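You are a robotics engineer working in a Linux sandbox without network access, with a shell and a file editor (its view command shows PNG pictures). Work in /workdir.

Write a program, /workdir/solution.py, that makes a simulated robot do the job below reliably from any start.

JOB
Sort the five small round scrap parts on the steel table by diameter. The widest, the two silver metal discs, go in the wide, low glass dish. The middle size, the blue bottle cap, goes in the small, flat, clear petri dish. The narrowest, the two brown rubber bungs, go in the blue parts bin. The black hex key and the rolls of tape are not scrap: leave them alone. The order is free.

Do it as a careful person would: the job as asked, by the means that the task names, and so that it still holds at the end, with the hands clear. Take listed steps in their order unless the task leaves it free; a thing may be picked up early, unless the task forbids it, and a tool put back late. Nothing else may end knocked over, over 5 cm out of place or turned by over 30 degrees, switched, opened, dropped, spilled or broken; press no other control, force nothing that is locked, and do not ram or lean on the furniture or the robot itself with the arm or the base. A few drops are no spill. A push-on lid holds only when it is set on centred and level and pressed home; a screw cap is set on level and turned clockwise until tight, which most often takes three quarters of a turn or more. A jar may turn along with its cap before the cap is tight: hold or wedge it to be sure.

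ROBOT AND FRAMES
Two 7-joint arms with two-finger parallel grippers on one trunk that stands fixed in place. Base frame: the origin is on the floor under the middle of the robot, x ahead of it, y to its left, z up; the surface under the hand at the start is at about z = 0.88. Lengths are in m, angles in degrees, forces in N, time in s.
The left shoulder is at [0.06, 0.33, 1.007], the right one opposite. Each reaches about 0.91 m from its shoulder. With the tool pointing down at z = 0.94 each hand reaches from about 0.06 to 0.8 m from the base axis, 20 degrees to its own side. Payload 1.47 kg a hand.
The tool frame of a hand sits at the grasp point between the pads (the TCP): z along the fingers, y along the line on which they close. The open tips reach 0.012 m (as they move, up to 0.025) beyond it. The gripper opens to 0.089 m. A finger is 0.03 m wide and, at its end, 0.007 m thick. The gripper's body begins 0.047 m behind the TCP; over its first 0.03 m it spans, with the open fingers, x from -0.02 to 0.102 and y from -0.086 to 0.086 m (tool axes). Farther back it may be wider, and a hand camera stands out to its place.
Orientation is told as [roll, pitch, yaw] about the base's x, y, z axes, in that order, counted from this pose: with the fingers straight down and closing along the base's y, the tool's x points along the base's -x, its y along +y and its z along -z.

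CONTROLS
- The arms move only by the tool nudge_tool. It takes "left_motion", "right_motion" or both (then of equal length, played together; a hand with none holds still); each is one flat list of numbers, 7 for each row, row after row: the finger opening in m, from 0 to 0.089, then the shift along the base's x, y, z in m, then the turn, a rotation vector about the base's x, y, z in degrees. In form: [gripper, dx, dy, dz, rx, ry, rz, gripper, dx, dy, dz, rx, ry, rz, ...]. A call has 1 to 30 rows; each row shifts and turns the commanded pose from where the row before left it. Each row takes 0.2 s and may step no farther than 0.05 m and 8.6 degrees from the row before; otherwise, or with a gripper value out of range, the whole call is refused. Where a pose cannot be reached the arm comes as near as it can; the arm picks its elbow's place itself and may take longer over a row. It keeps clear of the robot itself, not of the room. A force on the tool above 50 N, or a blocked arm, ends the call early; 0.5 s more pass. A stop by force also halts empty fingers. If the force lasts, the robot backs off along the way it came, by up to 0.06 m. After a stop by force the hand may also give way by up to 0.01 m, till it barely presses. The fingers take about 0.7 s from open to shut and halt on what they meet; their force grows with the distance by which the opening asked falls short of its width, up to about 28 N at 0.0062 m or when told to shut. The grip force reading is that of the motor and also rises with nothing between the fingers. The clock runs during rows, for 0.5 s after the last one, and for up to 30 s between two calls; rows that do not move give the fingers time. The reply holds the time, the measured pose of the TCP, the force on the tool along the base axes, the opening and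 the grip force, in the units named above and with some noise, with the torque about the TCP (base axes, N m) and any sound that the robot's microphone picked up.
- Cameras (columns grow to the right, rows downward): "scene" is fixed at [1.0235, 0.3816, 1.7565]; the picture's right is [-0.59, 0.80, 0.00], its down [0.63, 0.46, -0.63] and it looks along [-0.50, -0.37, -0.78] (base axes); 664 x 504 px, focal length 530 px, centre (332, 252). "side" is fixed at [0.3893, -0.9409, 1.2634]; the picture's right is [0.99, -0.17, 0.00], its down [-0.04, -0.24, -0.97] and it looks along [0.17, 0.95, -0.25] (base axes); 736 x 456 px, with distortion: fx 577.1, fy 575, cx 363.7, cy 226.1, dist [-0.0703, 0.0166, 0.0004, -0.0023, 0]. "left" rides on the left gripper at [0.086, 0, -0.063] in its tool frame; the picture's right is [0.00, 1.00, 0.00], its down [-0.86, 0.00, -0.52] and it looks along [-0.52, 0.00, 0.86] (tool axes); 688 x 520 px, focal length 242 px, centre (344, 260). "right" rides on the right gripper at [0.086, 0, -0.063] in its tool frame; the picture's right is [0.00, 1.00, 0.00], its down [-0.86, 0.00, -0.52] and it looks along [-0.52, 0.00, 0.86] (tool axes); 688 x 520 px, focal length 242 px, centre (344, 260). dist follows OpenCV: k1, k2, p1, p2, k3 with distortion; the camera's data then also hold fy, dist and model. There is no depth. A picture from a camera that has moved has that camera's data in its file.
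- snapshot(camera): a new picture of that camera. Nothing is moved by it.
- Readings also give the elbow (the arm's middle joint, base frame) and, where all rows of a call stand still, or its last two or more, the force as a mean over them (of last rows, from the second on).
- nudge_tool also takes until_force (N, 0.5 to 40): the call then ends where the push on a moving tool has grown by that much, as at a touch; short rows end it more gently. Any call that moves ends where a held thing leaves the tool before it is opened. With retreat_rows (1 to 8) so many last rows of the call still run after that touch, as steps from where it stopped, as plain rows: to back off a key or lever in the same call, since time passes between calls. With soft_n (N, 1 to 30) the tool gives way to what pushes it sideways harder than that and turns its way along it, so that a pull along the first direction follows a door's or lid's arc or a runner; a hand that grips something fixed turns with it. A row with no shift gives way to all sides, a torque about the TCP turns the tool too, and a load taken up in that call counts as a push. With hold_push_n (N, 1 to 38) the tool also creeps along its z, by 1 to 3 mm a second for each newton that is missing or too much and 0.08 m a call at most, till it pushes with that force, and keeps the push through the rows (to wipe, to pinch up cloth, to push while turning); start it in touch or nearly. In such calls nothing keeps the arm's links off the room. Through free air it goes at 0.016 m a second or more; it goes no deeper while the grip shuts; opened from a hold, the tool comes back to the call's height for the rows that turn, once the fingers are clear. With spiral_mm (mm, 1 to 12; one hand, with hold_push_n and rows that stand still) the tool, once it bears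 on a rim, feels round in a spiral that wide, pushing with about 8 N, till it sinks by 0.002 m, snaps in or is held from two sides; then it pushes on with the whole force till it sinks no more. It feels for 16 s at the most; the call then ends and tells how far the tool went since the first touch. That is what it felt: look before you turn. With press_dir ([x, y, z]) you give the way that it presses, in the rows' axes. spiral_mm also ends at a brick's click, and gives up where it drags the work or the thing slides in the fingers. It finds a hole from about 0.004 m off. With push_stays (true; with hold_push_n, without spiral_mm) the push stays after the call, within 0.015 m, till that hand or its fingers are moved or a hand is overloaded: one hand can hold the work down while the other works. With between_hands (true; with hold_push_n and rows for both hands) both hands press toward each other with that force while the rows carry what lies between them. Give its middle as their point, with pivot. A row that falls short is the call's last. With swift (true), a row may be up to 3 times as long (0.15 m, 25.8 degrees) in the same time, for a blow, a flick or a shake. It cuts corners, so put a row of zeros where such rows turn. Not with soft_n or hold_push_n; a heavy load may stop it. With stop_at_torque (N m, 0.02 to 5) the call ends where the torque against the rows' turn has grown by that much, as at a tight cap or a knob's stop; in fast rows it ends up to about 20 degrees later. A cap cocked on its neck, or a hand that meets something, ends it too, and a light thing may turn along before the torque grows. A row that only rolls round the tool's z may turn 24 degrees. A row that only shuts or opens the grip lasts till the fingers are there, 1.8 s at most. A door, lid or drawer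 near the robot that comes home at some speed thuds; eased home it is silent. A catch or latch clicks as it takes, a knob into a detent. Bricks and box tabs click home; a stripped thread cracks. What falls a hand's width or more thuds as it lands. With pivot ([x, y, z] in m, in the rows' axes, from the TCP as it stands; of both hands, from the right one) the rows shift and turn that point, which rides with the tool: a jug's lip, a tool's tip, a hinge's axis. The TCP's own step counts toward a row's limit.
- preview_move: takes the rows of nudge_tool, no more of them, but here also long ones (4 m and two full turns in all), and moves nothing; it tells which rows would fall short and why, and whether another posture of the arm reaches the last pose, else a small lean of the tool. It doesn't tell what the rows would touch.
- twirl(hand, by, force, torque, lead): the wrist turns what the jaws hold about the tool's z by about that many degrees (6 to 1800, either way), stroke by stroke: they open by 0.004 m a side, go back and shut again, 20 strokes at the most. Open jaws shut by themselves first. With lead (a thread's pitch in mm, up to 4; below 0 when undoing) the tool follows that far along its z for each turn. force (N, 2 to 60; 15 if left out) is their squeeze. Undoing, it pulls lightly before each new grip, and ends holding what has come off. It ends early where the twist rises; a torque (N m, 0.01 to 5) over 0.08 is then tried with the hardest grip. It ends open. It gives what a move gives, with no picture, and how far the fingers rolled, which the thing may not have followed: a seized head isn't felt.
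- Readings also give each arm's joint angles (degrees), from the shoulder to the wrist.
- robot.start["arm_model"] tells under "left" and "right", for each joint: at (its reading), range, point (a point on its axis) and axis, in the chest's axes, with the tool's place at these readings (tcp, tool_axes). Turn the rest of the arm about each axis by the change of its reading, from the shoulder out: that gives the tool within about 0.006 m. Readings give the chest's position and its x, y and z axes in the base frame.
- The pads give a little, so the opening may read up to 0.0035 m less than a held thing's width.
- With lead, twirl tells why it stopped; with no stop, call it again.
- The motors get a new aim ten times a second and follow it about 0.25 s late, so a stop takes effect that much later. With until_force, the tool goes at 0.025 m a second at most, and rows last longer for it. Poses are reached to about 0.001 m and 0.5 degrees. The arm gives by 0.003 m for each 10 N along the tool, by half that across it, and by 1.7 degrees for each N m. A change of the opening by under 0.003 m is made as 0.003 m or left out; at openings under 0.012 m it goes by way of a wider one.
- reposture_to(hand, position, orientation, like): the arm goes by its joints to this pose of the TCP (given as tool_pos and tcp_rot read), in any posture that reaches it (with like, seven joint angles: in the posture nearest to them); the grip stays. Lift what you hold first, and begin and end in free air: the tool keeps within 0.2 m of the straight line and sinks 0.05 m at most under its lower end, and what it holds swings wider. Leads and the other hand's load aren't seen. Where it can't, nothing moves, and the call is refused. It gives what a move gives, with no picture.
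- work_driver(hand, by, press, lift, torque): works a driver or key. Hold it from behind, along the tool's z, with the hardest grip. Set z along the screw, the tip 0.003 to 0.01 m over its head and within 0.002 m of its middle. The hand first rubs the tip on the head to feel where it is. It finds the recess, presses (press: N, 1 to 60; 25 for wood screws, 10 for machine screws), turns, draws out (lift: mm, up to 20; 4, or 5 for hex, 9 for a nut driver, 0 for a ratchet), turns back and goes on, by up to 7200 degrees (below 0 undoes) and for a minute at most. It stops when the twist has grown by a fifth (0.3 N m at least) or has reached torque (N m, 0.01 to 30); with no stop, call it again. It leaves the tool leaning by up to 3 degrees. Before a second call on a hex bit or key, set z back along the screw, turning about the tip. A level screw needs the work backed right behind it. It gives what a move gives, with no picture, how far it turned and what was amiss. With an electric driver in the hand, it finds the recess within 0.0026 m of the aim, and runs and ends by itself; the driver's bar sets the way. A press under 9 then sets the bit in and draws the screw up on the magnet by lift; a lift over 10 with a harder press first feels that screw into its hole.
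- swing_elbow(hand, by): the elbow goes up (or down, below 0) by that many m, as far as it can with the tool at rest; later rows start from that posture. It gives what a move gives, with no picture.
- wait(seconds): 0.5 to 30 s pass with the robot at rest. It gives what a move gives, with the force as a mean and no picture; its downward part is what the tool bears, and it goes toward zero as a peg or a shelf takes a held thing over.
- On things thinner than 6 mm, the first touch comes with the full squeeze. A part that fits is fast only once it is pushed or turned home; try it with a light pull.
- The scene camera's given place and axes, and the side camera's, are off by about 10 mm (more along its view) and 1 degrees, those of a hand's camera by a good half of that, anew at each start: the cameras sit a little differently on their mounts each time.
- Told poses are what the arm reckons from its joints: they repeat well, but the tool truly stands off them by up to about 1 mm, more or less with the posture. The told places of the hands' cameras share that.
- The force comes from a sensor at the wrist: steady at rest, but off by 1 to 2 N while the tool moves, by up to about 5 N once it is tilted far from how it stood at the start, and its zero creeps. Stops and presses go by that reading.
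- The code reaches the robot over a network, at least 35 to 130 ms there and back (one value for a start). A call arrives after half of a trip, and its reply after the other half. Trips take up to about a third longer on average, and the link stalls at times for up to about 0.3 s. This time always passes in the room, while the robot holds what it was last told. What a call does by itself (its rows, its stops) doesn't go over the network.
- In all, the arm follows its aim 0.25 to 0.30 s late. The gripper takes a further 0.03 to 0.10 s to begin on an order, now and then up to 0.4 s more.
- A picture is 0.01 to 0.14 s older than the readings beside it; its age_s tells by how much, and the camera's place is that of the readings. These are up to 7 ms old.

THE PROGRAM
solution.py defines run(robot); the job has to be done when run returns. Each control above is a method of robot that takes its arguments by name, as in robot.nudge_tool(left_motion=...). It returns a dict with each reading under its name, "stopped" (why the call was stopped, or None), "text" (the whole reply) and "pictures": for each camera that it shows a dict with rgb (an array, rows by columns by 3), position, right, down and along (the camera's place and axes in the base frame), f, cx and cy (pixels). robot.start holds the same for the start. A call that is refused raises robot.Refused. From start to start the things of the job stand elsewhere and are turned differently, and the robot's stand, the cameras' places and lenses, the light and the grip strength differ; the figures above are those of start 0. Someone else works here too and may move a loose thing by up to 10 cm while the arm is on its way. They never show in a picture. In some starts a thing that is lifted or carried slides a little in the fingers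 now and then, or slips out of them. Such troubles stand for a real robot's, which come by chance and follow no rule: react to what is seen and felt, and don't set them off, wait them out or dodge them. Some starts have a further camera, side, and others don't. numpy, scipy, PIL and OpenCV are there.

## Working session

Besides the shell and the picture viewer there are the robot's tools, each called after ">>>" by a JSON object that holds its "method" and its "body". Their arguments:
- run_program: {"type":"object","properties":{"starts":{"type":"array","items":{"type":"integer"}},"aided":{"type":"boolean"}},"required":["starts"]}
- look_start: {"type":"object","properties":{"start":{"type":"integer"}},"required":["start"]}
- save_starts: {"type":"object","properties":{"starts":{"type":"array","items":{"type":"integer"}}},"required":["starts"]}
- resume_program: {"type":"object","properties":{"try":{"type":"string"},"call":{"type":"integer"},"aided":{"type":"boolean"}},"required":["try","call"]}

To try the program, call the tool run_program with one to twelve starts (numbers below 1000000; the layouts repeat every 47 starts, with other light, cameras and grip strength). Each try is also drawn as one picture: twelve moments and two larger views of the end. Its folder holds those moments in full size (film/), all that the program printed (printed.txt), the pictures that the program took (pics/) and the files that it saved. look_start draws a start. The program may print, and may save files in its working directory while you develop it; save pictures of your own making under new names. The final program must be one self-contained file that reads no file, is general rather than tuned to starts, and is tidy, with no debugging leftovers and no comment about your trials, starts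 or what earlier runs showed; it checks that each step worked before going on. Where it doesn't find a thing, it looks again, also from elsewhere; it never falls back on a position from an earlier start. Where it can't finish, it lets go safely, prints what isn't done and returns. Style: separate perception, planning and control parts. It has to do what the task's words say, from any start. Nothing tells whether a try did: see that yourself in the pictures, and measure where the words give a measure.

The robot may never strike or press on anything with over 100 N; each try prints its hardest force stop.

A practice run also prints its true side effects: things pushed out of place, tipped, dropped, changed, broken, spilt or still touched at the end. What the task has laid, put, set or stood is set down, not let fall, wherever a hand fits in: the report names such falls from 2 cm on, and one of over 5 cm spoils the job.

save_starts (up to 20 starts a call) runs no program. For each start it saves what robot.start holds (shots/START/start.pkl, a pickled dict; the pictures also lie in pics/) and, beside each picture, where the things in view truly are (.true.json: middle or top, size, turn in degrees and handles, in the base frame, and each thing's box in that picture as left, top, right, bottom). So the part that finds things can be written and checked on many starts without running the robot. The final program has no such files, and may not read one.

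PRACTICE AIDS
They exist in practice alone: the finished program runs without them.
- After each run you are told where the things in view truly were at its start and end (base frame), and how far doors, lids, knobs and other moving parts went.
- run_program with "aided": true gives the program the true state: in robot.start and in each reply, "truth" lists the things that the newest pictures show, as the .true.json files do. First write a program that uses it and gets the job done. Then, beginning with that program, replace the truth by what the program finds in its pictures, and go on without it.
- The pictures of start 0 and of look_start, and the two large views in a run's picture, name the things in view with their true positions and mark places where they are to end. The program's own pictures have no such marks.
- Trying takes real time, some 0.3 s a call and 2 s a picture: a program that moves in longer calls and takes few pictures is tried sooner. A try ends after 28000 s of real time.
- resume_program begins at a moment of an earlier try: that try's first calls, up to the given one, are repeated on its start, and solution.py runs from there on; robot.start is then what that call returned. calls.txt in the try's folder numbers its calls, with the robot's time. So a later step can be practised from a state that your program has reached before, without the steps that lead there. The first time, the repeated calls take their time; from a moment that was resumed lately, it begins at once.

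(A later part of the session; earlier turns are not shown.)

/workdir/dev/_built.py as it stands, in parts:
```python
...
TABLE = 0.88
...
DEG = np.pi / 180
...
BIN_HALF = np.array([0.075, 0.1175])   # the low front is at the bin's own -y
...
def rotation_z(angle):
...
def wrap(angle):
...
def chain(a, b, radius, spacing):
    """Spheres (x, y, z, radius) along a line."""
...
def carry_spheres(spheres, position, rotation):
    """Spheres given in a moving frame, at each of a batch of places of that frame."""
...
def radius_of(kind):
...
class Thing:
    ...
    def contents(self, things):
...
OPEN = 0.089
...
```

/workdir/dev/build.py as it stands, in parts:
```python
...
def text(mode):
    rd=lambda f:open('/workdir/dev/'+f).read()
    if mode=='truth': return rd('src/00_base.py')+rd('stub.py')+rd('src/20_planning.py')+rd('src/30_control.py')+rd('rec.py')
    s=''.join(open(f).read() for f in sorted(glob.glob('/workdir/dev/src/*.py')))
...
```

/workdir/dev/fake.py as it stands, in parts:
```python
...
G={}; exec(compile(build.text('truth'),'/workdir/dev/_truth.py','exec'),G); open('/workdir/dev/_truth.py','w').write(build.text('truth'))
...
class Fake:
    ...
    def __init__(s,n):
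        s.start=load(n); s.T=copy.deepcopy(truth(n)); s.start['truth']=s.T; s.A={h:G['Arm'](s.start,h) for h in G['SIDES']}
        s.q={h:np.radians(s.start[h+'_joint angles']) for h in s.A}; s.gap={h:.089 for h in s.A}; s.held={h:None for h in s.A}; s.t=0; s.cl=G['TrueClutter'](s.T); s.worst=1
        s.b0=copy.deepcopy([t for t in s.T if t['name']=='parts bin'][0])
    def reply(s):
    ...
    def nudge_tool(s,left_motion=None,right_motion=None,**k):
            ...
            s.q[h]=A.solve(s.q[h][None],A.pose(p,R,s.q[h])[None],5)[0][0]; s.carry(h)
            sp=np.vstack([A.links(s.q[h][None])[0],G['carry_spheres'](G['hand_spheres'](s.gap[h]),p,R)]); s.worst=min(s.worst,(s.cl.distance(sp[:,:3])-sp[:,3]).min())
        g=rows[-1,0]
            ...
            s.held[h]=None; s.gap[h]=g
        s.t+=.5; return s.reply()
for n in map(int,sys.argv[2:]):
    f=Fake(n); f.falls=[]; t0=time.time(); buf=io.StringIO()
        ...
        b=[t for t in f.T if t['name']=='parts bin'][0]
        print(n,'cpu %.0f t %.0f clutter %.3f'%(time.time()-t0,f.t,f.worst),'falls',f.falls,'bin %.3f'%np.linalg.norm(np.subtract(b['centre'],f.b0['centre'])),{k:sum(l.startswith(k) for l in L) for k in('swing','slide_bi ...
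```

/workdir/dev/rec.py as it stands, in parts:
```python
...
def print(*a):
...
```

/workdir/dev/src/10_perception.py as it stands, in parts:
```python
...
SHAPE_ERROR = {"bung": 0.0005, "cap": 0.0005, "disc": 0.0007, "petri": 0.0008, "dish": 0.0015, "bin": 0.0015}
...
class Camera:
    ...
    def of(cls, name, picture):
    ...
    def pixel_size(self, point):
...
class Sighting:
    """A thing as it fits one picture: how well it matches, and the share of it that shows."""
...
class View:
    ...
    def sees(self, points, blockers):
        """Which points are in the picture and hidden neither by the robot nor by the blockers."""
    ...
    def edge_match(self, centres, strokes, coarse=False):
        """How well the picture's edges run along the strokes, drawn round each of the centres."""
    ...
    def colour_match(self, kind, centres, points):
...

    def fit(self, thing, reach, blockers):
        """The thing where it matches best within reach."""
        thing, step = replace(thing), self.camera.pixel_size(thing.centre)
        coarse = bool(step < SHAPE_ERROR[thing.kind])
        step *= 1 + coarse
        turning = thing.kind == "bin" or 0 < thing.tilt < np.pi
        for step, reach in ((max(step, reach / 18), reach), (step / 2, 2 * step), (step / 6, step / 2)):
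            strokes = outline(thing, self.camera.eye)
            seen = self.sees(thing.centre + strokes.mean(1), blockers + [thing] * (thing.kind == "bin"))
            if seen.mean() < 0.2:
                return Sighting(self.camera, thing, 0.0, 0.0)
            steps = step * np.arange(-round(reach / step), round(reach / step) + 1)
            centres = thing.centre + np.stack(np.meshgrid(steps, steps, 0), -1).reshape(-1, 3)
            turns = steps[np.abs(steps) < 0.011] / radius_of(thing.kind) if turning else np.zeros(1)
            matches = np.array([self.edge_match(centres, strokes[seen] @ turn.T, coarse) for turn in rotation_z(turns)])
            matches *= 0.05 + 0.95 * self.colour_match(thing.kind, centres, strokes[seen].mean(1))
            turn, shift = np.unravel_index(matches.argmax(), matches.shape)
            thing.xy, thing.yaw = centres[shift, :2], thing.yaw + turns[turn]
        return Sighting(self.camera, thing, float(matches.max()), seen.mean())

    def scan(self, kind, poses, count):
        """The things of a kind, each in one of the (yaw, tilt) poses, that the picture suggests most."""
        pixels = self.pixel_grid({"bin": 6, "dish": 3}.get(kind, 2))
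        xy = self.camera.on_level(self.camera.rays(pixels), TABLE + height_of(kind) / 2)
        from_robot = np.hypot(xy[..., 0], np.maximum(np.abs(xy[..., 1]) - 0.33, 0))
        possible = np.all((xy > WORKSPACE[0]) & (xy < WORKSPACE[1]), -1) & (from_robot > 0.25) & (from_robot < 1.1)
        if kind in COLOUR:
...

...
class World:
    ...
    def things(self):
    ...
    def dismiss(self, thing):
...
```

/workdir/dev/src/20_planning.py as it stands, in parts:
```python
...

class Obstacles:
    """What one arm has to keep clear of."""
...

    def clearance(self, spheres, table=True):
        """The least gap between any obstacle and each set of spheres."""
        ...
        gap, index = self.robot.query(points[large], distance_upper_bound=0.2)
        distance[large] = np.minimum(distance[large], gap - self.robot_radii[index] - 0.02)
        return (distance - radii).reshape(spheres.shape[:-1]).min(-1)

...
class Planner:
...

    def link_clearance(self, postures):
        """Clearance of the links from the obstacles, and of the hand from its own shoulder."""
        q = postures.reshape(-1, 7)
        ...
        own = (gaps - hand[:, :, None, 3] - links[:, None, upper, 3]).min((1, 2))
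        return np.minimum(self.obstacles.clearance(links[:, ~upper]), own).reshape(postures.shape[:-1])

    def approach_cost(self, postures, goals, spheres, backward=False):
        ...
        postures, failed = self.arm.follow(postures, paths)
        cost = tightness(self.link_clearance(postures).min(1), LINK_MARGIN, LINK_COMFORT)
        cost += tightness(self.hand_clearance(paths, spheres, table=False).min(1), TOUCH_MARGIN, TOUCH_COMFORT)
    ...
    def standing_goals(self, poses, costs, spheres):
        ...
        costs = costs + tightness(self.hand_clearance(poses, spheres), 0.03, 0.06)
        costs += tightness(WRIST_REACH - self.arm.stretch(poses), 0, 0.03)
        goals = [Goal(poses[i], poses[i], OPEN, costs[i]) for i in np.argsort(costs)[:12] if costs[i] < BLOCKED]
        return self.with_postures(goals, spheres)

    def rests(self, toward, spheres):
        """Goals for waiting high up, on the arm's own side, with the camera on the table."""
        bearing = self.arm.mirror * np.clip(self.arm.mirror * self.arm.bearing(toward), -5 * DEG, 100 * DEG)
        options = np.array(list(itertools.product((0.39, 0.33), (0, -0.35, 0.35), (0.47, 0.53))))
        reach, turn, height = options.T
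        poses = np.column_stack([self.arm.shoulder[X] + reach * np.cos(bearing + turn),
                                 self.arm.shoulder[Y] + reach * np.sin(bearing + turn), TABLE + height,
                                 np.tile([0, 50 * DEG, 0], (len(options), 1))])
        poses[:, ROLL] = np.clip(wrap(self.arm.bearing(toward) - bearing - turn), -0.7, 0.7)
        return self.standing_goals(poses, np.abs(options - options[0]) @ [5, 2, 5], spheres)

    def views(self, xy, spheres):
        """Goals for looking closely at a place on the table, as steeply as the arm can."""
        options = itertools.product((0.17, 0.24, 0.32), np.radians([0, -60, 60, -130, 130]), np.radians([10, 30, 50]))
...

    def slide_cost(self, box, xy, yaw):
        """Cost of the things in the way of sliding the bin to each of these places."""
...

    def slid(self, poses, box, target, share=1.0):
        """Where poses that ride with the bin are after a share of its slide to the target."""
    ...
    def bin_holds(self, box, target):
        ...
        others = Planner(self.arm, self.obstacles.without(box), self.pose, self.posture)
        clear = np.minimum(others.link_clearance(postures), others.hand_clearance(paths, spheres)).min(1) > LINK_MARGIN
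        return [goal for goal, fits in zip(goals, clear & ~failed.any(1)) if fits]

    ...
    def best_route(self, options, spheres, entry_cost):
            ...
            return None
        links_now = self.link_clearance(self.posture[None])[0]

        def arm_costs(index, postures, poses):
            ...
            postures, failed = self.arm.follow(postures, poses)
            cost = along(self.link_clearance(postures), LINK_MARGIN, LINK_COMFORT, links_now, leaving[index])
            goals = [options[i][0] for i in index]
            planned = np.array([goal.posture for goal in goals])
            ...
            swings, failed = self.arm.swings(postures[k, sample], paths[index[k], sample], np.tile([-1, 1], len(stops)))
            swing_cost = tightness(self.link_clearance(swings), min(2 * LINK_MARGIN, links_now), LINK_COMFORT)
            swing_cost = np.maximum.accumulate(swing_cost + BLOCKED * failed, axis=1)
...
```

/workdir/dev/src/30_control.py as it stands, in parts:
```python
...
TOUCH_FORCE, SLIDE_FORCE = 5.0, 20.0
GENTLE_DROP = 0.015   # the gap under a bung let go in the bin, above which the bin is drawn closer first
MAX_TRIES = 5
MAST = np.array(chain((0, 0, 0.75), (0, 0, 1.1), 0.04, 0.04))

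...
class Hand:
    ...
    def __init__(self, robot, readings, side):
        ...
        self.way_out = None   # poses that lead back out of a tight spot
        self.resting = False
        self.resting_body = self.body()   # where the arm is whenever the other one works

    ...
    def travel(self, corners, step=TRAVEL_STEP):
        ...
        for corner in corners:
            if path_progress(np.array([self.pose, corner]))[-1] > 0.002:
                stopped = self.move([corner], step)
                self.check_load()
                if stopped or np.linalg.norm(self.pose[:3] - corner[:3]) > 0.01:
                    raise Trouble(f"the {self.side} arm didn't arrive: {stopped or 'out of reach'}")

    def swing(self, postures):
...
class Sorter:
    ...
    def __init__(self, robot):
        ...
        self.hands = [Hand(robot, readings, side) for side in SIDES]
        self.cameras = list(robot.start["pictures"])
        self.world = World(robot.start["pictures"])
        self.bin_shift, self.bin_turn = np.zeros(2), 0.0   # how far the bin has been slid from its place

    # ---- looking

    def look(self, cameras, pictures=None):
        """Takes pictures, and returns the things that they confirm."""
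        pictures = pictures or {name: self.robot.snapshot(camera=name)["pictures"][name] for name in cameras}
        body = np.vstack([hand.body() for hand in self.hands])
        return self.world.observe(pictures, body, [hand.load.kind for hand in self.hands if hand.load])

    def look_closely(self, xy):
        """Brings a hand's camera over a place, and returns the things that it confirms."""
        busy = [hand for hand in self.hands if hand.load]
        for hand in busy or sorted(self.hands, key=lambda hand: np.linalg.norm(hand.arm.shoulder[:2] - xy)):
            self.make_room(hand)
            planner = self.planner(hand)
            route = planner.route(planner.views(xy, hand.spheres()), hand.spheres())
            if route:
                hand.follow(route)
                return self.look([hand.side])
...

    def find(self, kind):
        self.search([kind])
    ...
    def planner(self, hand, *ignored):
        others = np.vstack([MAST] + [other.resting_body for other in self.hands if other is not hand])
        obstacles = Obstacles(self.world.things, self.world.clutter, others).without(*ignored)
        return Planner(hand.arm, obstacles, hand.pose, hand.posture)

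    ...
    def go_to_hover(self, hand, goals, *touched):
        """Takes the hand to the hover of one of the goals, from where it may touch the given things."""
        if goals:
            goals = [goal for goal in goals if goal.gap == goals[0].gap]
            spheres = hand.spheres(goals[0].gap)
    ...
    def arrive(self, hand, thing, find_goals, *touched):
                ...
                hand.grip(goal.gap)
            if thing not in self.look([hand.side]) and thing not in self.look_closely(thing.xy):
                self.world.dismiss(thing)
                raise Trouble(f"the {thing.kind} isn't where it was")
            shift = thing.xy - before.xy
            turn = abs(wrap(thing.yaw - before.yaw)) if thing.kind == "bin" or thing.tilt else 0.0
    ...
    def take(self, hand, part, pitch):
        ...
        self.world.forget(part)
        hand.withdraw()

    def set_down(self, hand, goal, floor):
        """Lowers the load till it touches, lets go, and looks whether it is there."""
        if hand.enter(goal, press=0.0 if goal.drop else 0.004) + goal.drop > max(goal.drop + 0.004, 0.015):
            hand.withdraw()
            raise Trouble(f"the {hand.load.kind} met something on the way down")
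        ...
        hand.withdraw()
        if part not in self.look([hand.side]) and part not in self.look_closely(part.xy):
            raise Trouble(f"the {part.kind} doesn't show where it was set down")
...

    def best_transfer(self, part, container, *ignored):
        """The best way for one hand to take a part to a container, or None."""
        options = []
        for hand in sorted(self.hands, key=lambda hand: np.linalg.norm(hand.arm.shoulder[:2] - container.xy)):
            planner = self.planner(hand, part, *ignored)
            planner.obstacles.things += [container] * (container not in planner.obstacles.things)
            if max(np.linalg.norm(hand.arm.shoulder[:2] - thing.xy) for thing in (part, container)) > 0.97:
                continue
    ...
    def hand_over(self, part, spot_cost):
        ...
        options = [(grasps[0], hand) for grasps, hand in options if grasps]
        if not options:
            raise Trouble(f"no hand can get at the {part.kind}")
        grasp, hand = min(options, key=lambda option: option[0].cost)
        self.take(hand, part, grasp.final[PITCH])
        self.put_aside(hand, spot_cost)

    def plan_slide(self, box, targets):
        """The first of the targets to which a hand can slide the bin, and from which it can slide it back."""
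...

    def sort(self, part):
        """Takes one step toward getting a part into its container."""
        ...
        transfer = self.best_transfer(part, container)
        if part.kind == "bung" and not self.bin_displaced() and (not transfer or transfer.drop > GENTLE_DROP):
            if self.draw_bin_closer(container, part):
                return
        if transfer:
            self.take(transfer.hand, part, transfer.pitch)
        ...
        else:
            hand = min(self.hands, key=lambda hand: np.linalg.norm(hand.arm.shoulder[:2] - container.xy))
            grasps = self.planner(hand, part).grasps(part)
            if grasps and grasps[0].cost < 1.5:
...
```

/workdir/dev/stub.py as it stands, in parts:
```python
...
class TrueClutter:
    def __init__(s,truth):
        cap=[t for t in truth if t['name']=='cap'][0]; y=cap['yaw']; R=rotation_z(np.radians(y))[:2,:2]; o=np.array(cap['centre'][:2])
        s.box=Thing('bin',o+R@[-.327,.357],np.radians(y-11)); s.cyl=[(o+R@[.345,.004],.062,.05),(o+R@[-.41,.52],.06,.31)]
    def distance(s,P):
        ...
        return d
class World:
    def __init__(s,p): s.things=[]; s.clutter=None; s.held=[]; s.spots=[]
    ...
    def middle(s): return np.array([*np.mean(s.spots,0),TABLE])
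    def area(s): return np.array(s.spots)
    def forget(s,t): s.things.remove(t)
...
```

View /workdir/view/a.png

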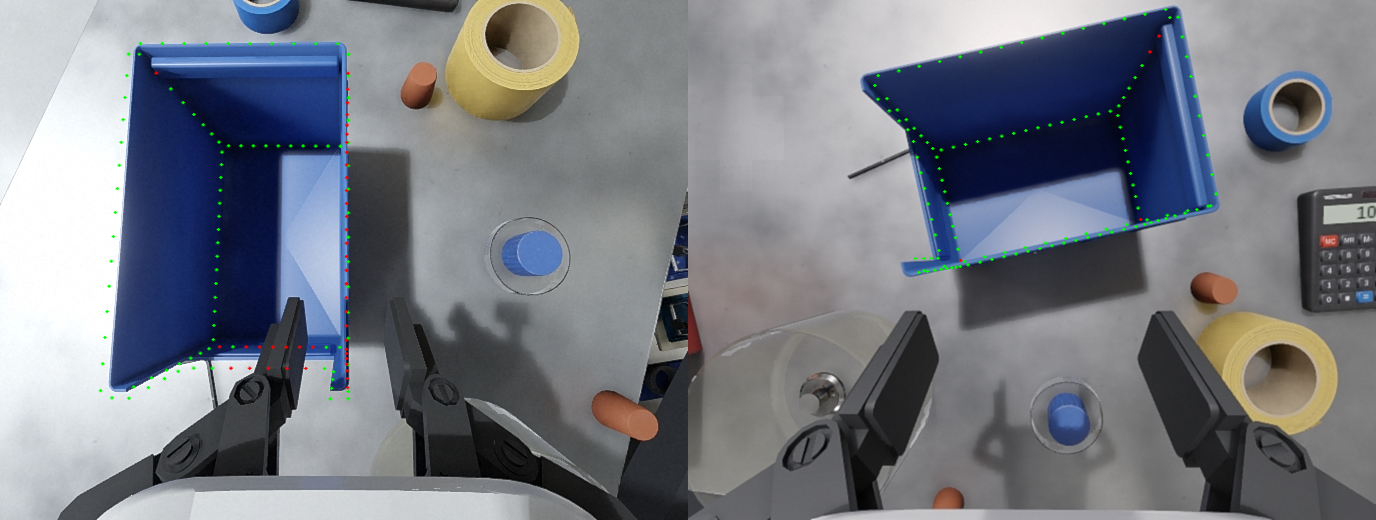

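```bash
cd /workdir/dev; cat > ed.py <<'E'
def edit(p,pairs):
    p='/workdir/dev/'+p; s=open(p).read()
    for a,b in pairs:
        assert s.count(a)==1,(s.count(a),a); s=s.replace(a,b)
    open(p,'w').write(s)
def between(p,a,b,new):
    p='/workdir/dev/'+p; s=open(p).read(); assert s.count(a)==1,(s.count(a),a); i=s.index(a); j=s.index(b,i) if b else len(s); open(p,'w').write(s[:i]+new+s[j:])
E
python - <<'E'
from ed import *
between('src/10_perception.py','    def fit(self, thing, reach, blockers):','    def scan(','''    def fit(self, thing, reach, blockers):
        """The thing where it matches best within reach. From near by, a large one may look a little off its size."""
        thing, step, radius = replace(thing), self.camera.pixel_size(thing.centre), radius_of(thing.kind)
        coarse, scale = bool(step < SHAPE_ERROR[thing.kind]), 1.0
        step *= 1 + coarse
        turning = thing.kind == "bin" or 0 < thing.tilt < np.pi
        stages = (max(step, reach / 18), reach, 0.025), (step / 2, 2 * step, 0.012), (step / 6, step / 2, 0.005)
        for step, reach, growth in stages:
            strokes = outline(thing, self.camera.eye)
            seen = self.sees(thing.centre + strokes.mean(1), blockers + [thing] * (thing.kind == "bin"))
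            if seen.mean() < 0.2:
                return Sighting(self.camera, thing, 0.0, 0.0)
            steps = step * np.arange(-round(reach / step), round(reach / step) + 1)
            centres = thing.centre + np.stack(np.meshgrid(steps, steps, 0), -1).reshape(-1, 3)
            turns = steps[np.abs(steps) < 0.011] / radius if turning else [0.0]
            scales = scale + growth * np.array([0, -1, 1]) if coarse and radius > 0.05 else [1.0]
            variants = list(itertools.product(turns, scales))
            matches = np.array([self.edge_match(centres, scale * strokes[seen] @ rotation_z(turn).T, coarse)
                                for turn, scale in variants])
            matches *= 0.05 + 0.95 * self.colour_match(thing.kind, centres, strokes[seen].mean(1))
            variant, shift = np.unravel_index(matches.argmax(), matches.shape)
            turn, scale = variants[variant]
            thing.xy, thing.yaw = centres[shift, :2], thing.yaw + turn
        return Sighting(self.camera, thing, float(matches.max()), seen.mean())

''')
between('src/20_planning.py','class Obstacles:','    def clearance(','''class Room:
    """The space taken to be clear of furniture: over the job, where the arms began, and in between."""
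    NORMALS = rotation_z(np.arange(0, 2 * np.pi, 12 * DEG))[:, :2, X]

    def __init__(self, first_body, shoulders, area):
        reaches = [first_body[:, :2] @ self.NORMALS.T + first_body[:, 3:] + 0.03,
                   shoulders[:, :2] @ self.NORMALS.T + 0.15, area @ self.NORMALS.T + 0.2]
        self.limits = np.vstack(reaches).max(0)

    def distance(self, points):
        return np.min(self.limits - points[:, :2] @ self.NORMALS.T, axis=1)


@dataclass
class Obstacles:
    """What one arm has to keep clear of. `bumps` holds its links as they stood whenever it ran into something."""
    things: list
    clutter: Clutter
    room: Room
    robot_spheres: np.ndarray
    bumps: list

    def __post_init__(self):
        self.robot = cKDTree(self.robot_spheres[:, :3])
        self.robot_radii = np.append(self.robot_spheres[:, 3], 0.0)

    def without(self, *things):
        return replace(self, things=[thing for thing in self.things if thing not in things])

''')
edit('src/20_planning.py',[('''        distance[large] = np.minimum(distance[large], gap - self.robot_radii[index] - 0.02)
''','''        gap -= self.robot_radii[index] + 0.02
        distance[large] = np.min([distance[large], gap, self.room.distance(points[large])], axis=0)
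'''),
('''        """Clearance of the links from the obstacles, and of the hand from its own shoulder."""''','''        """Clearance of the links from the obstacles and past bumps, and of the hand from its own shoulder."""'''),
('''        return np.minimum(self.obstacles.clearance(links[:, ~upper]), own).reshape(postures.shape[:-1])
''','''        bumps = [np.linalg.norm(links - bump, axis=-1).max(1) - 0.05 for bump in self.obstacles.bumps]
        return np.min([self.obstacles.clearance(links[:, ~upper]), own, *bumps], axis=0).reshape(postures.shape[:-1])
'''),
('''        costs += tightness(WRIST_REACH - self.arm.stretch(poses), 0, 0.03)
        goals = [Goal(poses[i], poses[i], OPEN, costs[i]) for i in np.argsort(costs)[:12] if costs[i] < BLOCKED]
''','''        costs += tightness(WRIST_REACH - self.arm.stretch(poses), 0, 0.03)
        links = self.link_clearance(self.arm.postures(poses, np.zeros(len(poses))))
        order = np.argsort(costs + np.minimum(tightness(links, LINK_MARGIN, LINK_COMFORT), 3))
        goals = [Goal(poses[i], poses[i], OPEN, costs[i]) for i in order[:16] if costs[i] < BLOCKED]
'''),
])
between('src/20_planning.py','    def rests(','    def views(','''    def rests(self, toward, spheres):
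        """Goals for waiting high up, best on the arm's own side, with the camera on the table."""
        bearing = self.arm.mirror * np.clip(self.arm.mirror * self.arm.bearing(toward), -5 * DEG, 100 * DEG)
        options = np.array(list(itertools.product((0.39, 0.33, 0.45), (0, -0.3, 0.3, -0.6, 0.6), (0.47, 0.53, 0.41),
                                                  np.radians([50, 35, 20]), (1.0, 0.4))))
        reach, turn, height, pitch, facing = options.T
        roll = facing * np.clip(wrap(self.arm.bearing(toward) - bearing - turn), -0.7, 0.7)
        poses = np.column_stack([self.arm.shoulder[X] + reach * np.cos(bearing + turn),
                                 self.arm.shoulder[Y] + reach * np.sin(bearing + turn), TABLE + height,
                                 roll, pitch, np.zeros(len(roll))])
        return self.standing_goals(poses, np.abs(options - options[0]) @ [5, 2, 6, 1.5, 0.3], spheres)

''')
between('src/20_planning.py','    def slide_cost(','    def slid(','''    def slide_cost(self, box, xy, yaw, margin=0.001):
        """Cost of the things in the way of sliding the bin to each of these places."""
        corners = np.array([(-1, -1), (1, -1), (1, 1), (-1, 1), (-1, -1)]) * BIN_HALF
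        outline = np.array([sphere for a, b in zip(corners, corners[1:])
                            for sphere in chain((*a, 0.004), (*b, 0.004), 0.0, 0.02)[1:]])
        shares = np.linspace(0, 1, 9)
        places = box.xy + (xy - box.xy)[:, None] * shares[:, None]
        places = np.concatenate([places, np.full((*places.shape[:2], 1), TABLE)], -1)
        turns = rotation_z((box.yaw + np.outer(wrap(yaw - box.yaw), shares)).ravel()).reshape(len(xy), -1, 3, 3)
        others = self.obstacles.without(box, *box.contents(self.obstacles.things))
        clearance = others.clearance(carry_spheres(outline, places, turns)[..., None, :], table=False)
        clearance[clearance >= clearance[:, :1] - 0.001] = 1.0
        return tightness(clearance.min((1, 2)), margin, 0.035)

    def bin_places(self, box, settings, cost, margin, spacing):
        """The best few of the (x, y, yaw) settings to which the bin has a free way."""
        keep = np.concatenate([np.argsort(cost)[:1000], np.argsort(cost)[1000:9000:8]])
        settings, cost = settings[keep], cost[keep] + self.slide_cost(box, settings[keep, :2], settings[keep, 2], margin)
        order = self.varied(np.argsort(cost), np.column_stack([settings * [1, 1, 0.12], cost]), spacing, 6)
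        return [replace(box, xy=settings[i, :2], yaw=settings[i, 2]) for i in order if cost[i] < BLOCKED]

    def bin_places_in_reach(self, box, shoulders):
        """Places from which an arm can get down into the bin, the nearest and best first."""
        changes = self.random.uniform(-1, 1, (30000, 3)) * (0.17, 0.17, 50 * DEG)
        settings = changes + [*box.xy, box.yaw]
        offset = settings[:, None, :2] - shoulders[:, :2]
        crosswise = np.cos(np.arctan2(offset[..., Y], offset[..., X]) - settings[:, 2:]) ** 2
        too_far = (np.linalg.norm(offset, axis=-1) + 0.1 * crosswise).min(1) - 0.79
        cost = 70 * np.maximum(too_far, 0) + 10 * np.linalg.norm(changes[:, :2], axis=1) + np.abs(changes[:, 2])
        return self.bin_places(box, settings, cost, 0.012, 0.03)

    def bin_places_near(self, box, xy, yaw):
        """Places for the bin at or next to the given one."""
        changes = self.random.normal(size=(1000, 3)) * (0.008, 0.008, 3 * DEG)
        changes[0] = 0
        return self.bin_places(box, changes + [*xy, yaw], 300 * np.linalg.norm(changes * [1, 1, 0.12], axis=1), 0.001, 0.008)

''')
edit('src/30_control.py',[
('MAST = np.array(chain((0, 0, 0.75), (0, 0, 1.1), 0.04, 0.04))','MAST = np.array([*chain((0, 0, 0.75), (0, 0, 1.5), 0.03, 0.04), (0, 0, 1.55, 0.07)])'),
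('''GENTLE_DROP = 0.015   # the gap under a bung let go in the bin, above which the bin is drawn closer first
''','''# The gap under a bung let go in the bin, above which the bin is drawn closer first, try by try.
GENTLE_DROPS = (0.015, 0.015, 0.04, 0.04, 0.04)
'''),
('''        self.resting = False
        self.resting_body''','''        self.bumps = []
        self.resting = False
        self.resting_body'''),
('''            if path_progress(np.array([self.pose, corner]))[-1] > 0.002:
                stopped = self.move([corner], step)
                self.check_load()
                if stopped or np.linalg.norm(self.pose[:3] - corner[:3]) > 0.01:
                    raise Trouble(f"the {self.side} arm didn't arrive: {stopped or 'out of reach'}")
''','''            start = self.pose
            if path_progress(np.array([start, corner]))[-1] > 0.002:
                stopped = self.move([corner], step)
                self.check_load()
                if stopped:
                    self.back_off(start)
                if stopped or np.linalg.norm(self.pose[:3] - corner[:3]) > 0.015:
                    raise Trouble(f"the {self.side} arm didn't arrive: {stopped or 'out of reach'}")

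    def back_off(self, start):
        """Notes where the arm ran into something, and goes back a little the way it came."""
        self.bumps.append(self.arm.links(self.posture[None])[0])
        share = min(0.12 / path_progress(np.array([start, self.pose]))[-1], 1)
        self.move([self.pose + share * (start - self.pose)], NEAR_STEP)
'''),
('''        self.cameras = list(robot.start["pictures"])
''','''        self.shoulders = np.array([hand.arm.shoulder for hand in self.hands])
        self.first_body = self.body()
        self.cameras = list(robot.start["pictures"])
'''),
('''        self.bin_shift, self.bin_turn = np.zeros(2), 0.0   # how far the bin has been slid from its place

''','''        self.bin_shift, self.bin_turn = np.zeros(2), 0.0   # how far the bin has been slid from its place
        self.gentle_drops = list(GENTLE_DROPS)

    def body(self):
        return np.vstack([hand.body() for hand in self.hands])

    def nearest_hands(self, xy):
        return sorted(self.hands, key=lambda hand: np.linalg.norm(hand.arm.shoulder[:2] - xy))

'''),
('''        body = np.vstack([hand.body() for hand in self.hands])
        return self.world.observe(pictures, body, [''','''        return self.world.observe(pictures, self.body(), ['''),
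('''    def look_closely(self, xy):
        """Brings a hand's camera over a place, and returns the things that it confirms."""
        busy = [hand for hand in self.hands if hand.load]
        for hand in busy or sorted(self.hands, key=lambda hand: np.linalg.norm(hand.arm.shoulder[:2] - xy)):
''','''    def look_closely(self, xy, *hands):
        """Brings a hand's camera over a place, and returns the things that it confirms."""
        for hand in hands or [hand for hand in self.hands if hand.load] or self.nearest_hands(xy):
'''),
('''        obstacles = Obstacles(self.world.things, self.world.clutter, others).without(*ignored)
''','''        room = Room(self.first_body, self.shoulders, self.world.area())
        obstacles = Obstacles(self.world.things, self.world.clutter, room, others, hand.bumps).without(*ignored)
'''),
('''        if goals:
            goals = [goal''','''        if goals:
            goals = [goal'''),
('''        self.make_room(hand)
        for _ in range(4):
            before = replace(thing)
''','''        self.make_room(hand)
        verified = False
        for _ in range(5):
            before = replace(thing)
'''),
('''            if thing not in self.look([hand.side]) and thing not in self.look_closely(thing.xy):
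                self.world.dismiss(thing)
                raise Trouble(f"the {thing.kind} isn't where it was")
''','''            if thing not in self.look([hand.side]) and not verified:
                verified = self.verify(thing, hand)
                continue
'''),
('''    def find(self, kind):''','''    def verify(self, thing, *hands):
        """Makes sure of a thing by a close look."""
        if thing not in self.look_closely(thing.xy, *hands):
            self.world.dismiss(thing)
            raise Trouble(f"the {thing.kind} isn't where it was")
        return True

    def find(self, kind):'''),
('part not in self.look_closely(part.xy):','part not in self.look_closely(part.xy, hand):'),
('''        for hand in sorted(self.hands, key=lambda hand: np.linalg.norm(hand.arm.shoulder[:2] - container.xy)):
            planner = self.planner(hand, part, *ignored)
            planner.obstacles.things += [container] * (container not in planner.obstacles.things)
''','''        for hand in self.nearest_hands(container.xy):
            planner = self.planner(hand, part)
'''),
('def best_transfer(self, part, container, *ignored):','def best_transfer(self, part, container):'),
('''        if not options:
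            raise Trouble(f"no hand can get at the {part.kind}")
''','''        if not options:
            self.verify(part)
            raise Trouble(f"no hand can get at the {part.kind}")
'''),
('''        if part.kind == "bung" and not self.bin_displaced() and (not transfer or transfer.drop > GENTLE_DROP):
            if self.draw_bin_closer(container, part):
                return
''','''        if part.kind == "bung" and self.gentle_drops and not self.bin_displaced():
            if (not transfer or transfer.drop > self.gentle_drops[0]) and self.draw_bin_closer(container):
                return
'''),
('''            hand = min(self.hands, key=lambda hand: np.linalg.norm(hand.arm.shoulder[:2] - container.xy))
''','''            hand = self.nearest_hands(container.xy)[0]
'''),
('''            hand.withdraw()
            if hand.load:
                self.put_aside(hand)
''','''            hand.withdraw()
            if not hand.resting:
                self.look([hand.side])
            if hand.load:
                self.put_aside(hand)
'''),
])
between('src/30_control.py','    def plan_slide(','    def sort(','''    def slide_to_any(self, box, targets, reversible=False):
        """Slides the bin to the first of the targets that a hand can manage, and tells whether there was one."""
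        for target in targets:
            options = []
            for hand in self.hands:
                holds, back = self.planner(hand).bin_holds(box, target), self.planner(hand, box)
                back.obstacles.things.append(target)
                if holds and (not reversible or back.bin_holds(target, box)):
                    options.append((holds[0].cost + 0.7 * hand.resting, hand))
            if options:
                hand = min(options, key=lambda option: option[0])[1]
                self.slide_bin(hand, box, target.xy - box.xy, wrap(target.yaw - box.yaw))
                return True
        return False

    def draw_bin_closer(self, box):
        """Slides the bin to where a hand gets down into it, and tells whether it did."""
        self.gentle_drops.pop(0)
        return self.slide_to_any(box, self.planner(self.hands[0]).bin_places_in_reach(box, self.shoulders), True)

    def bin_displaced(self):
        return bool(np.linalg.norm(self.bin_shift) > 0.025 or abs(self.bin_turn) > 12 * DEG)

    def put_bin_back(self):
        box = self.find("bin")
        places = self.planner(self.hands[0]).bin_places_near(box, box.xy - self.bin_shift, box.yaw - self.bin_turn)
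        if not self.slide_to_any(box, places):
            raise Trouble("the bin can't be slid back")

''')
edit('stub.py',[("class World:","Clutter=None\nclass World:"),
("s.cyl=[(o+R@[.345,.004],.062,.05),(o+R@[-.41,.52],.06,.31)]","s.cyl=[(o+R@[.345,.004],.062,.05),(o+R@[-.41,.52],.06,.31)]; s.o,s.R=o,R"),
("    def area(s): return np.array(s.spots)","    def area(s): return (np.array(s.spots)[:,None]+.02*np.array([(1,0),(0,1),(-1,0),(0,-1)])).reshape(-1,2)")])
edit('fake.py',[("s.worst=1\n","s.worst=1; s.post=1; s.rack=1; s.bottle=1\n"),
("s.worst=min(s.worst,(s.cl.distance(sp[:,:3])-sp[:,3]).min())","s.worst=min(s.worst,(s.cl.distance(sp[:,:3])-sp[:,3]).min()); P=(sp[:,:2]-s.cl.o)@s.cl.R; bd=G['box_distance']; s.post=min(s.post,(bd(P,(.16,-.62),(.02,.02))-sp[:,3]).min()); s.rack=min(s.rack,(bd(P,(-.29,-.9),(.47,.3))-sp[:,3])[sp[:,2]>1.2].min(initial=1)); s.bottle=min(s.bottle,(bd(np.c_[np.linalg.norm(P-[.58,-.32],axis=1),sp[:,2]-.88],(0,0),(.05,.32))-sp[:,3]).min())"),
("clutter %.3f'%(time.time()-t0,f.t,f.worst)","clut %.3f post %.3f rack %.3f bottle %.3f'%(time.time()-t0,f.t,f.worst,f.post,f.rack,f.bottle)"),
("{k:sum(l.startswith(k) for l in L) for k in('swing','slide_bin','hand_over','  #')},[l for l in L if l.startswith(('Trouble','Not','All','Trace'))]","*['%s %d'%(k[:2],sum(l.startswith(k) for l in L)) for k in('swing','slide_bin','hand_over')],*list(dict.fromkeys(l for l in L if l.startswith(('Trouble','Not','Trace'))))")])
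E
cat > fk.sh <<'E'
export OMP_NUM_THREADS=1 OPENBLAS_NUM_THREADS=1; cd /workdir/dev
(python fake.py q $(seq 0 2 34) > /tmp/f0 2>&1 & sleep 3; python fake.py q $(seq 1 2 33) > /tmp/f1 2>&1; wait); cat /tmp/f0 /tmp/f1 | sort -n
E
sh fk.sh
```

```text
0 cpu 25 t 149 clut 0.035 post 0.094 rack 0.004 bottle 0.239 falls [-3, -2, -1, -4, 4, 4, -3] bin 0.001 sw 4 sl 2 ha 0
1 cpu 18 t 131 clut 0.049 post 0.297 rack 0.236 bottle 0.318 falls [-3, -1, -1, -3, -1] bin 0.000 sw 3 sl 0 ha 0
2 cpu 20 t 121 clut 0.024 post 0.197 rack 0.037 bottle 0.310 falls [-3, -2, -3, 2, 5] bin 0.000 sw 0 sl 0 ha 0
3 cpu 28 t 152 clut 0.018 post 0.096 rack 0.017 bottle 0.255 falls [-3, -1, -3, 26, -4, 19, -3] bin 0.001 sw 2 sl 2 ha 0
4 cpu 29 t 156 clut 0.009 post 0.101 rack -0.011 bottle 0.330 falls [-3, -2, -2, -3, 4, 1, -3] bin 0.001 sw 3 sl 2 ha 0
5 cpu 20 t 126 clut 0.030 post 0.079 rack 0.029 bottle 0.252 falls [-3, -2, -3, 2, 3] bin 0.000 sw 2 sl 0 ha 0
6 cpu 29 t 179 clut 0.021 post 0.145 rack 0.043 bottle 0.167 falls [-3, -3, -3, -4, 3, 6, -3] bin 0.001 sw 3 sl 2 ha 0
7 cpu 27 t 157 clut 0.030 post 0.156 rack 0.050 bottle 0.364 falls [-3, -2, -2, -3, 3, 2, -3] bin 0.001 sw 3 sl 2 ha 0
8 cpu 27 t 172 clut 0.035 post 0.063 rack -0.005 bottle 0.292 falls [-3, -1, -1, -3, 4, 4, -3] bin 0.001 sw 2 sl 2 ha 0
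9 cpu 33 t 196 clut 0.036 post 0.297 rack 0.269 bottle 0.117 falls [-7, -7, -2, -2, -3, 2, -7, -7, -7] bin 0.000 sw 3 sl 0 ha 5 Not done: a cap is not in the petri.
10 cpu 18 t 126 clut 0.014 post 0.149 rack 0.052 bottle 0.244 falls [-3, -1, -2, 4, 19] bin 0.000 sw 2 sl 0 ha 0
11 cpu 28 t 155 clut 0.033 post 0.137 rack 0.013 bottle 0.119 falls [-3, -3, -3, -3, 3, 17, -3] bin 0.001 sw 1 sl 2 ha 0
12 cpu 25 t 177 clut 0.019 post 0.116 rack 0.043 bottle 0.364 falls [-3, -3, -2, -3, 3, 3, -3] bin 0.001 sw 3 sl 2 ha 0
13 cpu 18 t 132 clut 0.032 post 0.090 rack -0.018 bottle 0.293 falls [-3, -2, -2, 1, 1] bin 0.000 sw 3 sl 0 ha 0
14 cpu 29 t 152 clut 0.011 post 0.161 rack 0.029 bottle 0.310 falls [-3, -1, -3, -4, 1, 5, -3] bin 0.001 sw 2 sl 2 ha 0
15 cpu 18 t 121 clut 0.041 post 0.201 rack 0.130 bottle 0.071 falls [-3, -1, -1, -3, -2] bin 0.000 sw 1 sl 0 ha 0
16 cpu 20 t 136 clut 0.038 post 0.107 rack 0.033 bottle 0.189 falls [-3, -1, -2, 4, 11] bin 0.000 sw 2 sl 0 ha 0
17 cpu 25 t 160 clut 0.007 post 0.152 rack -0.005 bottle 0.289 falls [-3, 0, -3, -3, 3, 6, -3] bin 0.001 sw 1 sl 2 ha 0
18 cpu 34 t 194 clut 0.054 post 0.096 rack -0.153 bottle 0.093 falls [-3, -1, -3, -3, -3, -3, -7, 2, 0, -3] bin 0.001 sw 2 sl 4 ha 1
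19 cpu 25 t 168 clut 0.018 post 0.090 rack 0.028 bottle 0.142 falls [-3, -3, -3, -3, -1, 2, -3] bin 0.001 sw 5 sl 2 ha 0
20 cpu 63 t 82 clut 0.033 post 0.154 rack 0.051 bottle 0.386 falls [-3, -1, -3] bin 0.000 sw 2 sl 0 ha 0 Trouble: the left arm has no free way up. Not done: a bung is not in the bin; a bung is not in the bin.
21 cpu 25 t 164 clut 0.033 post 0.117 rack 0.033 bottle 0.274 falls [-3, -2, -2, -4, 3, 5, -3] bin 0.001 sw 4 sl 2 ha 0
22 cpu 24 t 143 clut 0.027 post 0.014 rack -0.047 bottle 0.151 falls [-3, -2, -2, -4, 3, 3, -3] bin 0.001 sw 0 sl 2 ha 0
23 cpu 27 t 146 clut 0.034 post 0.092 rack 0.016 bottle 0.246 falls [-3, -1, -3, -3, -1, 4, -3] bin 0.001 sw 1 sl 2 ha 0
24 cpu 28 t 154 clut 0.045 post 0.115 rack 0.049 bottle 0.094 falls [-3, -2, -2, 18, -3, 3, -3] bin 0.001 sw 3 sl 2 ha 0
25 cpu 19 t 143 clut 0.011 post 0.142 rack 0.044 bottle 0.165 falls [-3, -2, -3, -1, 2] bin 0.000 sw 3 sl 0 ha 0
26 cpu 19 t 130 clut 0.034 post 0.075 rack 0.033 bottle 0.099 falls [-3, -2, -2, 1, 1] bin 0.000 sw 3 sl 0 ha 0
27 cpu 27 t 157 clut 0.024 post 0.131 rack 0.043 bottle 0.202 falls [-3, -1, -3, 21, -4, 4, -3] bin 0.001 sw 3 sl 2 ha 0
28 cpu 21 t 122 clut 0.029 post 0.128 rack 0.044 bottle 0.208 falls [-3, -1, 0, 16, 16] bin 0.000 sw 2 sl 0 ha 0
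29 cpu 19 t 132 clut 0.036 post 0.132 rack 0.043 bottle 0.061 falls [-3, -1, -3, 9, 11] bin 0.000 sw 1 sl 0 ha 0
30 cpu 21 t 127 clut 0.003 post 0.157 rack 0.051 bottle 0.324 falls [-3, -2, -2, 5, 25] bin 0.000 sw 4 sl 0 ha 0
31 cpu 71 t 280 clut 0.031 post 0.340 rack 0.279 bottle 0.204 falls [-7, -7, -2, -2, -3, -3, -3, -3, -7, -7, -3, -7, 1, -6, -3] bin 0.001 sw 3 sl 6 ha 9 Trouble: the left arm has no free way there. Trouble: no hand can get at the bung. Not done: a cap is not in the petri; a bung is not in the bin.
32 cpu 27 t 158 clut 0.035 post 0.161 rack 0.046 bottle 0.388 falls [-3, -1, -3, -3, 4, 18, -3] bin 0.001 sw 3 sl 2 ha 0
33 cpu 19 t 130 clut 0.032 post 0.104 rack 0.046 bottle 0.178 falls [-3, -2, -2, 3, 15] bin 0.000 sw 1 sl 0 ha 0
34 cpu 19 t 133 clut 0.012 post 0.137 rack 0.014 bottle 0.189 falls [-3, -2, 1, 1, -1] bin 0.000 sw 1 sl 0 ha 0
```

```bash
cd /workdir/dev; grep -n "link_clearance" src/*.py; python - <<'E'
from ed import *
edit('src/20_planning.py',[('''        gap -= self.robot_radii[index] + 0.02
        distance[large] = np.min([distance[large], gap, self.room.distance(points[large])], axis=0)
''','''        distance[large] = np.minimum(distance[large], gap - self.robot_radii[index] - 0.02)
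'''),
('''    def distance(self, points):
        return np.min(self.limits - points[:, :2] @ self.NORMALS.T, axis=1)
''','''    def trespass_cost(self, spheres):
        """Cost of each set of spheres sticking out into the unknown."""
        excess = np.max(spheres[..., :2] @ self.NORMALS.T + spheres[..., 3:] - self.limits, axis=(-1, -2))
        return 35 * np.maximum(excess, 0)
'''),
('''first_body[:, 3:] + 0.03,
                   shoulders[:, :2] @ self.NORMALS.T + 0.15, area @ self.NORMALS.T + 0.2]''','''first_body[:, 3:] + 0.01,
                   shoulders[:, :2] @ self.NORMALS.T + 0.125, area @ self.NORMALS.T + 0.17]'''),
('''    def link_clearance(self, postures):
        """Clearance of the links from the obstacles and past bumps, and of the hand from its own shoulder."""''',
'''    def link_checks(self, postures):
        """The arm's clearance from the obstacles, from past bumps and from itself, and the cost of its trespass."""'''),
('''        return np.min([self.obstacles.clearance(links[:, ~upper]), own, *bumps], axis=0).reshape(postures.shape[:-1])
''','''        clearance = np.min([self.obstacles.clearance(links[:, ~upper]), own, *bumps], axis=0)
        trespass = self.obstacles.room.trespass_cost(np.concatenate([links[:, ~upper], hand], 1))
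        return clearance.reshape(postures.shape[:-1]), trespass.reshape(postures.shape[:-1])

    def link_cost(self, postures, margin=LINK_MARGIN):
        clearance, trespass = self.link_checks(postures)
        return tightness(clearance, margin, LINK_COMFORT) + trespass
'''),
('cost = tightness(self.link_clearance(postures).min(1), LINK_MARGIN, LINK_COMFORT)','cost = self.link_cost(postures).max(1)'),
('''        links = self.link_clearance(self.arm.postures(poses, np.zeros(len(poses))))
        order = np.argsort(costs + np.minimum(tightness(links, LINK_MARGIN, LINK_COMFORT), 3))
''','''        order = np.argsort(costs + np.minimum(self.link_cost(self.arm.postures(poses, np.zeros(len(poses)))), 5))
'''),
('''        clear = np.minimum(others.link_clearance(postures), others.hand_clearance(paths, spheres)).min(1) > LINK_MARGIN
''','''        clear = (others.link_cost(postures).max(1) < 6) & (others.hand_clearance(paths, spheres).min(1) > LINK_MARGIN)
'''),
('links_now = self.link_clearance(self.posture[None])[0]','links_now = self.link_checks(self.posture[None])[0][0]'),
('''            cost = along(self.link_clearance(postures), LINK_MARGIN, LINK_COMFORT, links_now, leaving[index])
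''','''            clearance, trespass = self.link_checks(postures)
            cost = along(clearance, LINK_MARGIN, LINK_COMFORT, links_now, leaving[index]) + trespass
'''),
('swing_cost = tightness(self.link_clearance(swings), min(2 * LINK_MARGIN, links_now), LINK_COMFORT)','swing_cost = self.link_cost(swings, min(2 * LINK_MARGIN, links_now))'),
])
E
sh fk.sh
```

```text
src/20_planning.py:291:    def link_clearance(self, postures):
src/20_planning.py:306:        cost = tightness(self.link_clearance(postures).min(1), LINK_MARGIN, LINK_COMFORT)
src/20_planning.py:488:        links = self.link_clearance(self.arm.postures(poses, np.zeros(len(poses))))
src/20_planning.py:595:        clear = np.minimum(others.link_clearance(postures), others.hand_clearance(paths, spheres)).min(1) > LINK_MARGIN
src/20_planning.py:654:        links_now = self.link_clearance(self.posture[None])[0]
src/20_planning.py:659:            cost = along(self.link_clearance(postures), LINK_MARGIN, LINK_COMFORT, links_now, leaving[index])
src/20_planning.py:675:            swing_cost = tightness(self.link_clearance(swings), min(2 * LINK_MARGIN, links_now), LINK_COMFORT)
0 cpu 26 t 153 clut 0.035 post 0.107 rack -0.014 bottle 0.239 falls [-3, -2, -1, -4, 4, 4, -3] bin 0.001 sw 4 sl 2 ha 0
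1 cpu 18 t 127 clut 0.049 post 0.291 rack 0.209 bottle 0.316 falls [-3, -1, -1, -3, 2] bin 0.000 sw 3 sl 0 ha 0
2 cpu 19 t 120 clut 0.023 post 0.185 rack 0.023 bottle 0.310 falls [-3, -2, -3, 2, 5] bin 0.000 sw 0 sl 0 ha 0
3 cpu 26 t 155 clut 0.018 post 0.097 rack 0.014 bottle 0.255 falls [-3, -1, -2, 26, -4, 19, -3] bin 0.001 sw 3 sl 2 ha 0
4 cpu 25 t 145 clut 0.004 post 0.074 rack -0.020 bottle 0.281 falls [-3, -2, -2, -3, 3, 2, -3] bin 0.001 sw 1 sl 2 ha 0
5 cpu 18 t 127 clut 0.029 post 0.081 rack 0.038 bottle 0.252 falls [-3, -2, -3, 3, 3] bin 0.000 sw 2 sl 0 ha 0
6 cpu 26 t 171 clut 0.025 post 0.138 rack 0.018 bottle 0.167 falls [-3, -2, -2, -4, 2, 5, -3] bin 0.001 sw 2 sl 2 ha 0
7 cpu 25 t 161 clut 0.034 post 0.156 rack 0.050 bottle 0.364 falls [-3, -2, -2, -3, 3, 2, -3] bin 0.001 sw 3 sl 2 ha 0
8 cpu 25 t 166 clut 0.034 post 0.052 rack -0.027 bottle 0.286 falls [-3, -1, -1, -3, 4, 0, -3] bin 0.001 sw 3 sl 2 ha 0
9 cpu 16 t 123 clut 0.036 post 0.257 rack 0.194 bottle 0.117 falls [-3, -2, -3, -3, 1] bin 0.000 sw 1 sl 0 ha 0
10 cpu 19 t 132 clut 0.014 post 0.116 rack 0.043 bottle 0.231 falls [-3, -1, -1, 4, 19] bin 0.000 sw 3 sl 0 ha 0
11 cpu 28 t 160 clut 0.038 post 0.078 rack 0.013 bottle 0.119 falls [-3, -2, -3, -3, 3, 17, -3] bin 0.001 sw 2 sl 2 ha 0
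12 cpu 24 t 179 clut 0.019 post 0.120 rack 0.040 bottle 0.305 falls [-3, -3, -2, -4, 3, 3, -3] bin 0.001 sw 4 sl 2 ha 0
13 cpu 17 t 133 clut 0.032 post 0.105 rack -0.026 bottle 0.293 falls [-3, -2, -2, 1, 1] bin 0.000 sw 2 sl 0 ha 0
14 cpu 27 t 151 clut 0.011 post 0.137 rack 0.025 bottle 0.319 falls [-3, -1, -3, -4, 1, 5, -3] bin 0.001 sw 1 sl 2 ha 0
15 cpu 17 t 122 clut 0.041 post 0.182 rack 0.124 bottle 0.071 falls [-3, -1, -1, -3, -2] bin 0.000 sw 1 sl 0 ha 0
16 cpu 21 t 137 clut 0.038 post 0.108 rack 0.024 bottle 0.189 falls [-3, -1, -2, 4, 14] bin 0.000 sw 2 sl 0 ha 0
17 cpu 26 t 165 clut 0.007 post 0.163 rack 0.007 bottle 0.305 falls [-3, 0, -3, -3, 3, 6, -3] bin 0.001 sw 2 sl 2 ha 0
18 cpu 21 t 127 clut 0.054 post 0.096 rack -0.153 bottle 0.094 falls [-3, -2, -3, -2, 2] bin 0.000 sw 2 sl 0 ha 0 Trouble: the left arm has no free way there.
19 cpu 26 t 164 clut 0.029 post 0.090 rack 0.019 bottle 0.139 falls [-3, -1, -3, -4, 0, 2, -3] bin 0.001 sw 5 sl 2 ha 0
20 cpu 19 t 143 clut 0.032 post 0.141 rack 0.029 bottle 0.367 falls [-3, -1, -3, 15, 20] bin 0.000 sw 3 sl 0 ha 0
21 cpu 26 t 165 clut 0.039 post 0.097 rack 0.024 bottle 0.274 falls [-3, -2, -3, -4, 3, 5, -3] bin 0.001 sw 3 sl 2 ha 0
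22 cpu 23 t 147 clut 0.024 post -0.003 rack -0.087 bottle 0.151 falls [-3, -2, -2, -4, 2, 3, -3] bin 0.001 sw 1 sl 2 ha 0
23 cpu 24 t 150 clut 0.033 post 0.152 rack 0.009 bottle 0.246 falls [-3, -1, -3, -3, -1, 4, -3] bin 0.001 sw 2 sl 2 ha 0
24 cpu 26 t 156 clut 0.045 post 0.105 rack 0.026 bottle 0.094 falls [-3, -2, -2, 18, -3, 3, -3] bin 0.001 sw 3 sl 2 ha 0
25 cpu 19 t 151 clut 0.011 post 0.137 rack 0.022 bottle 0.165 falls [-3, -2, -3, -1, 2] bin 0.000 sw 4 sl 0 ha 0
26 cpu 19 t 134 clut 0.036 post 0.074 rack 0.017 bottle 0.099 falls [-3, -2, -1, 1, 1] bin 0.000 sw 4 sl 0 ha 0
27 cpu 27 t 162 clut 0.025 post 0.113 rack 0.055 bottle 0.197 falls [-3, -2, -1, 21, -3, 3, -3] bin 0.001 sw 5 sl 2 ha 0
28 cpu 20 t 122 clut 0.029 post 0.119 rack 0.016 bottle 0.208 falls [-3, -1, 0, 16, 16] bin 0.000 sw 2 sl 0 ha 0
29 cpu 18 t 130 clut 0.033 post 0.134 rack 0.022 bottle 0.061 falls [-3, -1, -3, 9, 11] bin 0.000 sw 2 sl 0 ha 0
30 cpu 21 t 118 clut 0.004 post 0.146 rack 0.029 bottle 0.326 falls [-3, -2, -2, 5, 25] bin 0.000 sw 1 sl 0 ha 0
31 cpu 21 t 139 clut 0.029 post 0.159 rack 0.147 bottle 0.196 falls [-3, -2, -2, -1, -2] bin 0.000 sw 3 sl 0 ha 0
32 cpu 27 t 167 clut 0.030 post 0.144 rack 0.021 bottle 0.357 falls [-3, -1, -3, -3, 4, 6, -3] bin 0.001 sw 3 sl 2 ha 0
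33 cpu 21 t 137 clut 0.037 post 0.090 rack 0.023 bottle 0.178 falls [-3, -2, -1, 3, 15] bin 0.000 sw 4 sl 0 ha 0
34 cpu 17 t 134 clut 0.009 post 0.138 rack 0.016 bottle 0.189 falls [-3, -3, -1, 1, -1] bin 0.000 sw 1 sl 0 ha 0
```

```bash
cd /workdir/dev; python - <<'E'
from ed import *
edit('fake.py',[("s.t+=.5; return s.reply()\nfor n","s.t+=.5\n        if sys.argv[1]=='v': print('      post %.3f rack %.3f clut %.3f'%(s.post,s.rack,s.worst)); s.post=s.rack=s.worst=1\n        return s.reply()\nfor n")])
E
python fake.py v 22 > /tmp/v22; grep -A1 -E "post (-|0.0[0-4])" /tmp/v22 | grep -v "^--" | cut -c1-150 | paste - - | cut -c1-190; python fake.py v 18 | grep -B12 -A3 Trouble | grep -v post | cut -c1-150
```

```text
      post -0.003 rack -0.087 clut 0.434	  #2 nudge r n24 g0.089 t11 [0.5084, -0.2908, 1.41] [13, -17, -16, 80, 26, 76, -37] gap 0.089 F 0  
  #77 nudge l n1 g0.045 t96 [0.7232, 0.4939, 0.9173] [144, -47, -143, 67, -28, 69, -1] gap 0.045 F 0  
  #78 nudge l n2 g0.045 t97 [0.7232, 0.4939, 0.9364] [145, -46, -143, 64, -27, 71, -1] gap 0.045 F 0  
  #79 nudge l n10 g0.045 t99 [0.7103, 0.4914, 1.0713] [153, -47, -144, 36, -27, 95, -6] gap 0.045 F 0  
  #80 snap left pic 19
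sort bung(0.864,0.102) cpu 21
search  cpu 21
best_transfer bung(0.864,0.102) bin(0.698,0.522,0,0) cpu 21
  -> ('left', np.float64(1.8), 0, 36)
take left bung(0.864,0.102) 0.637 cpu 24
Trouble: the left arm has no free way there.
recover cpu 28
  #81 snap left pic 20
survey cpu 28
```

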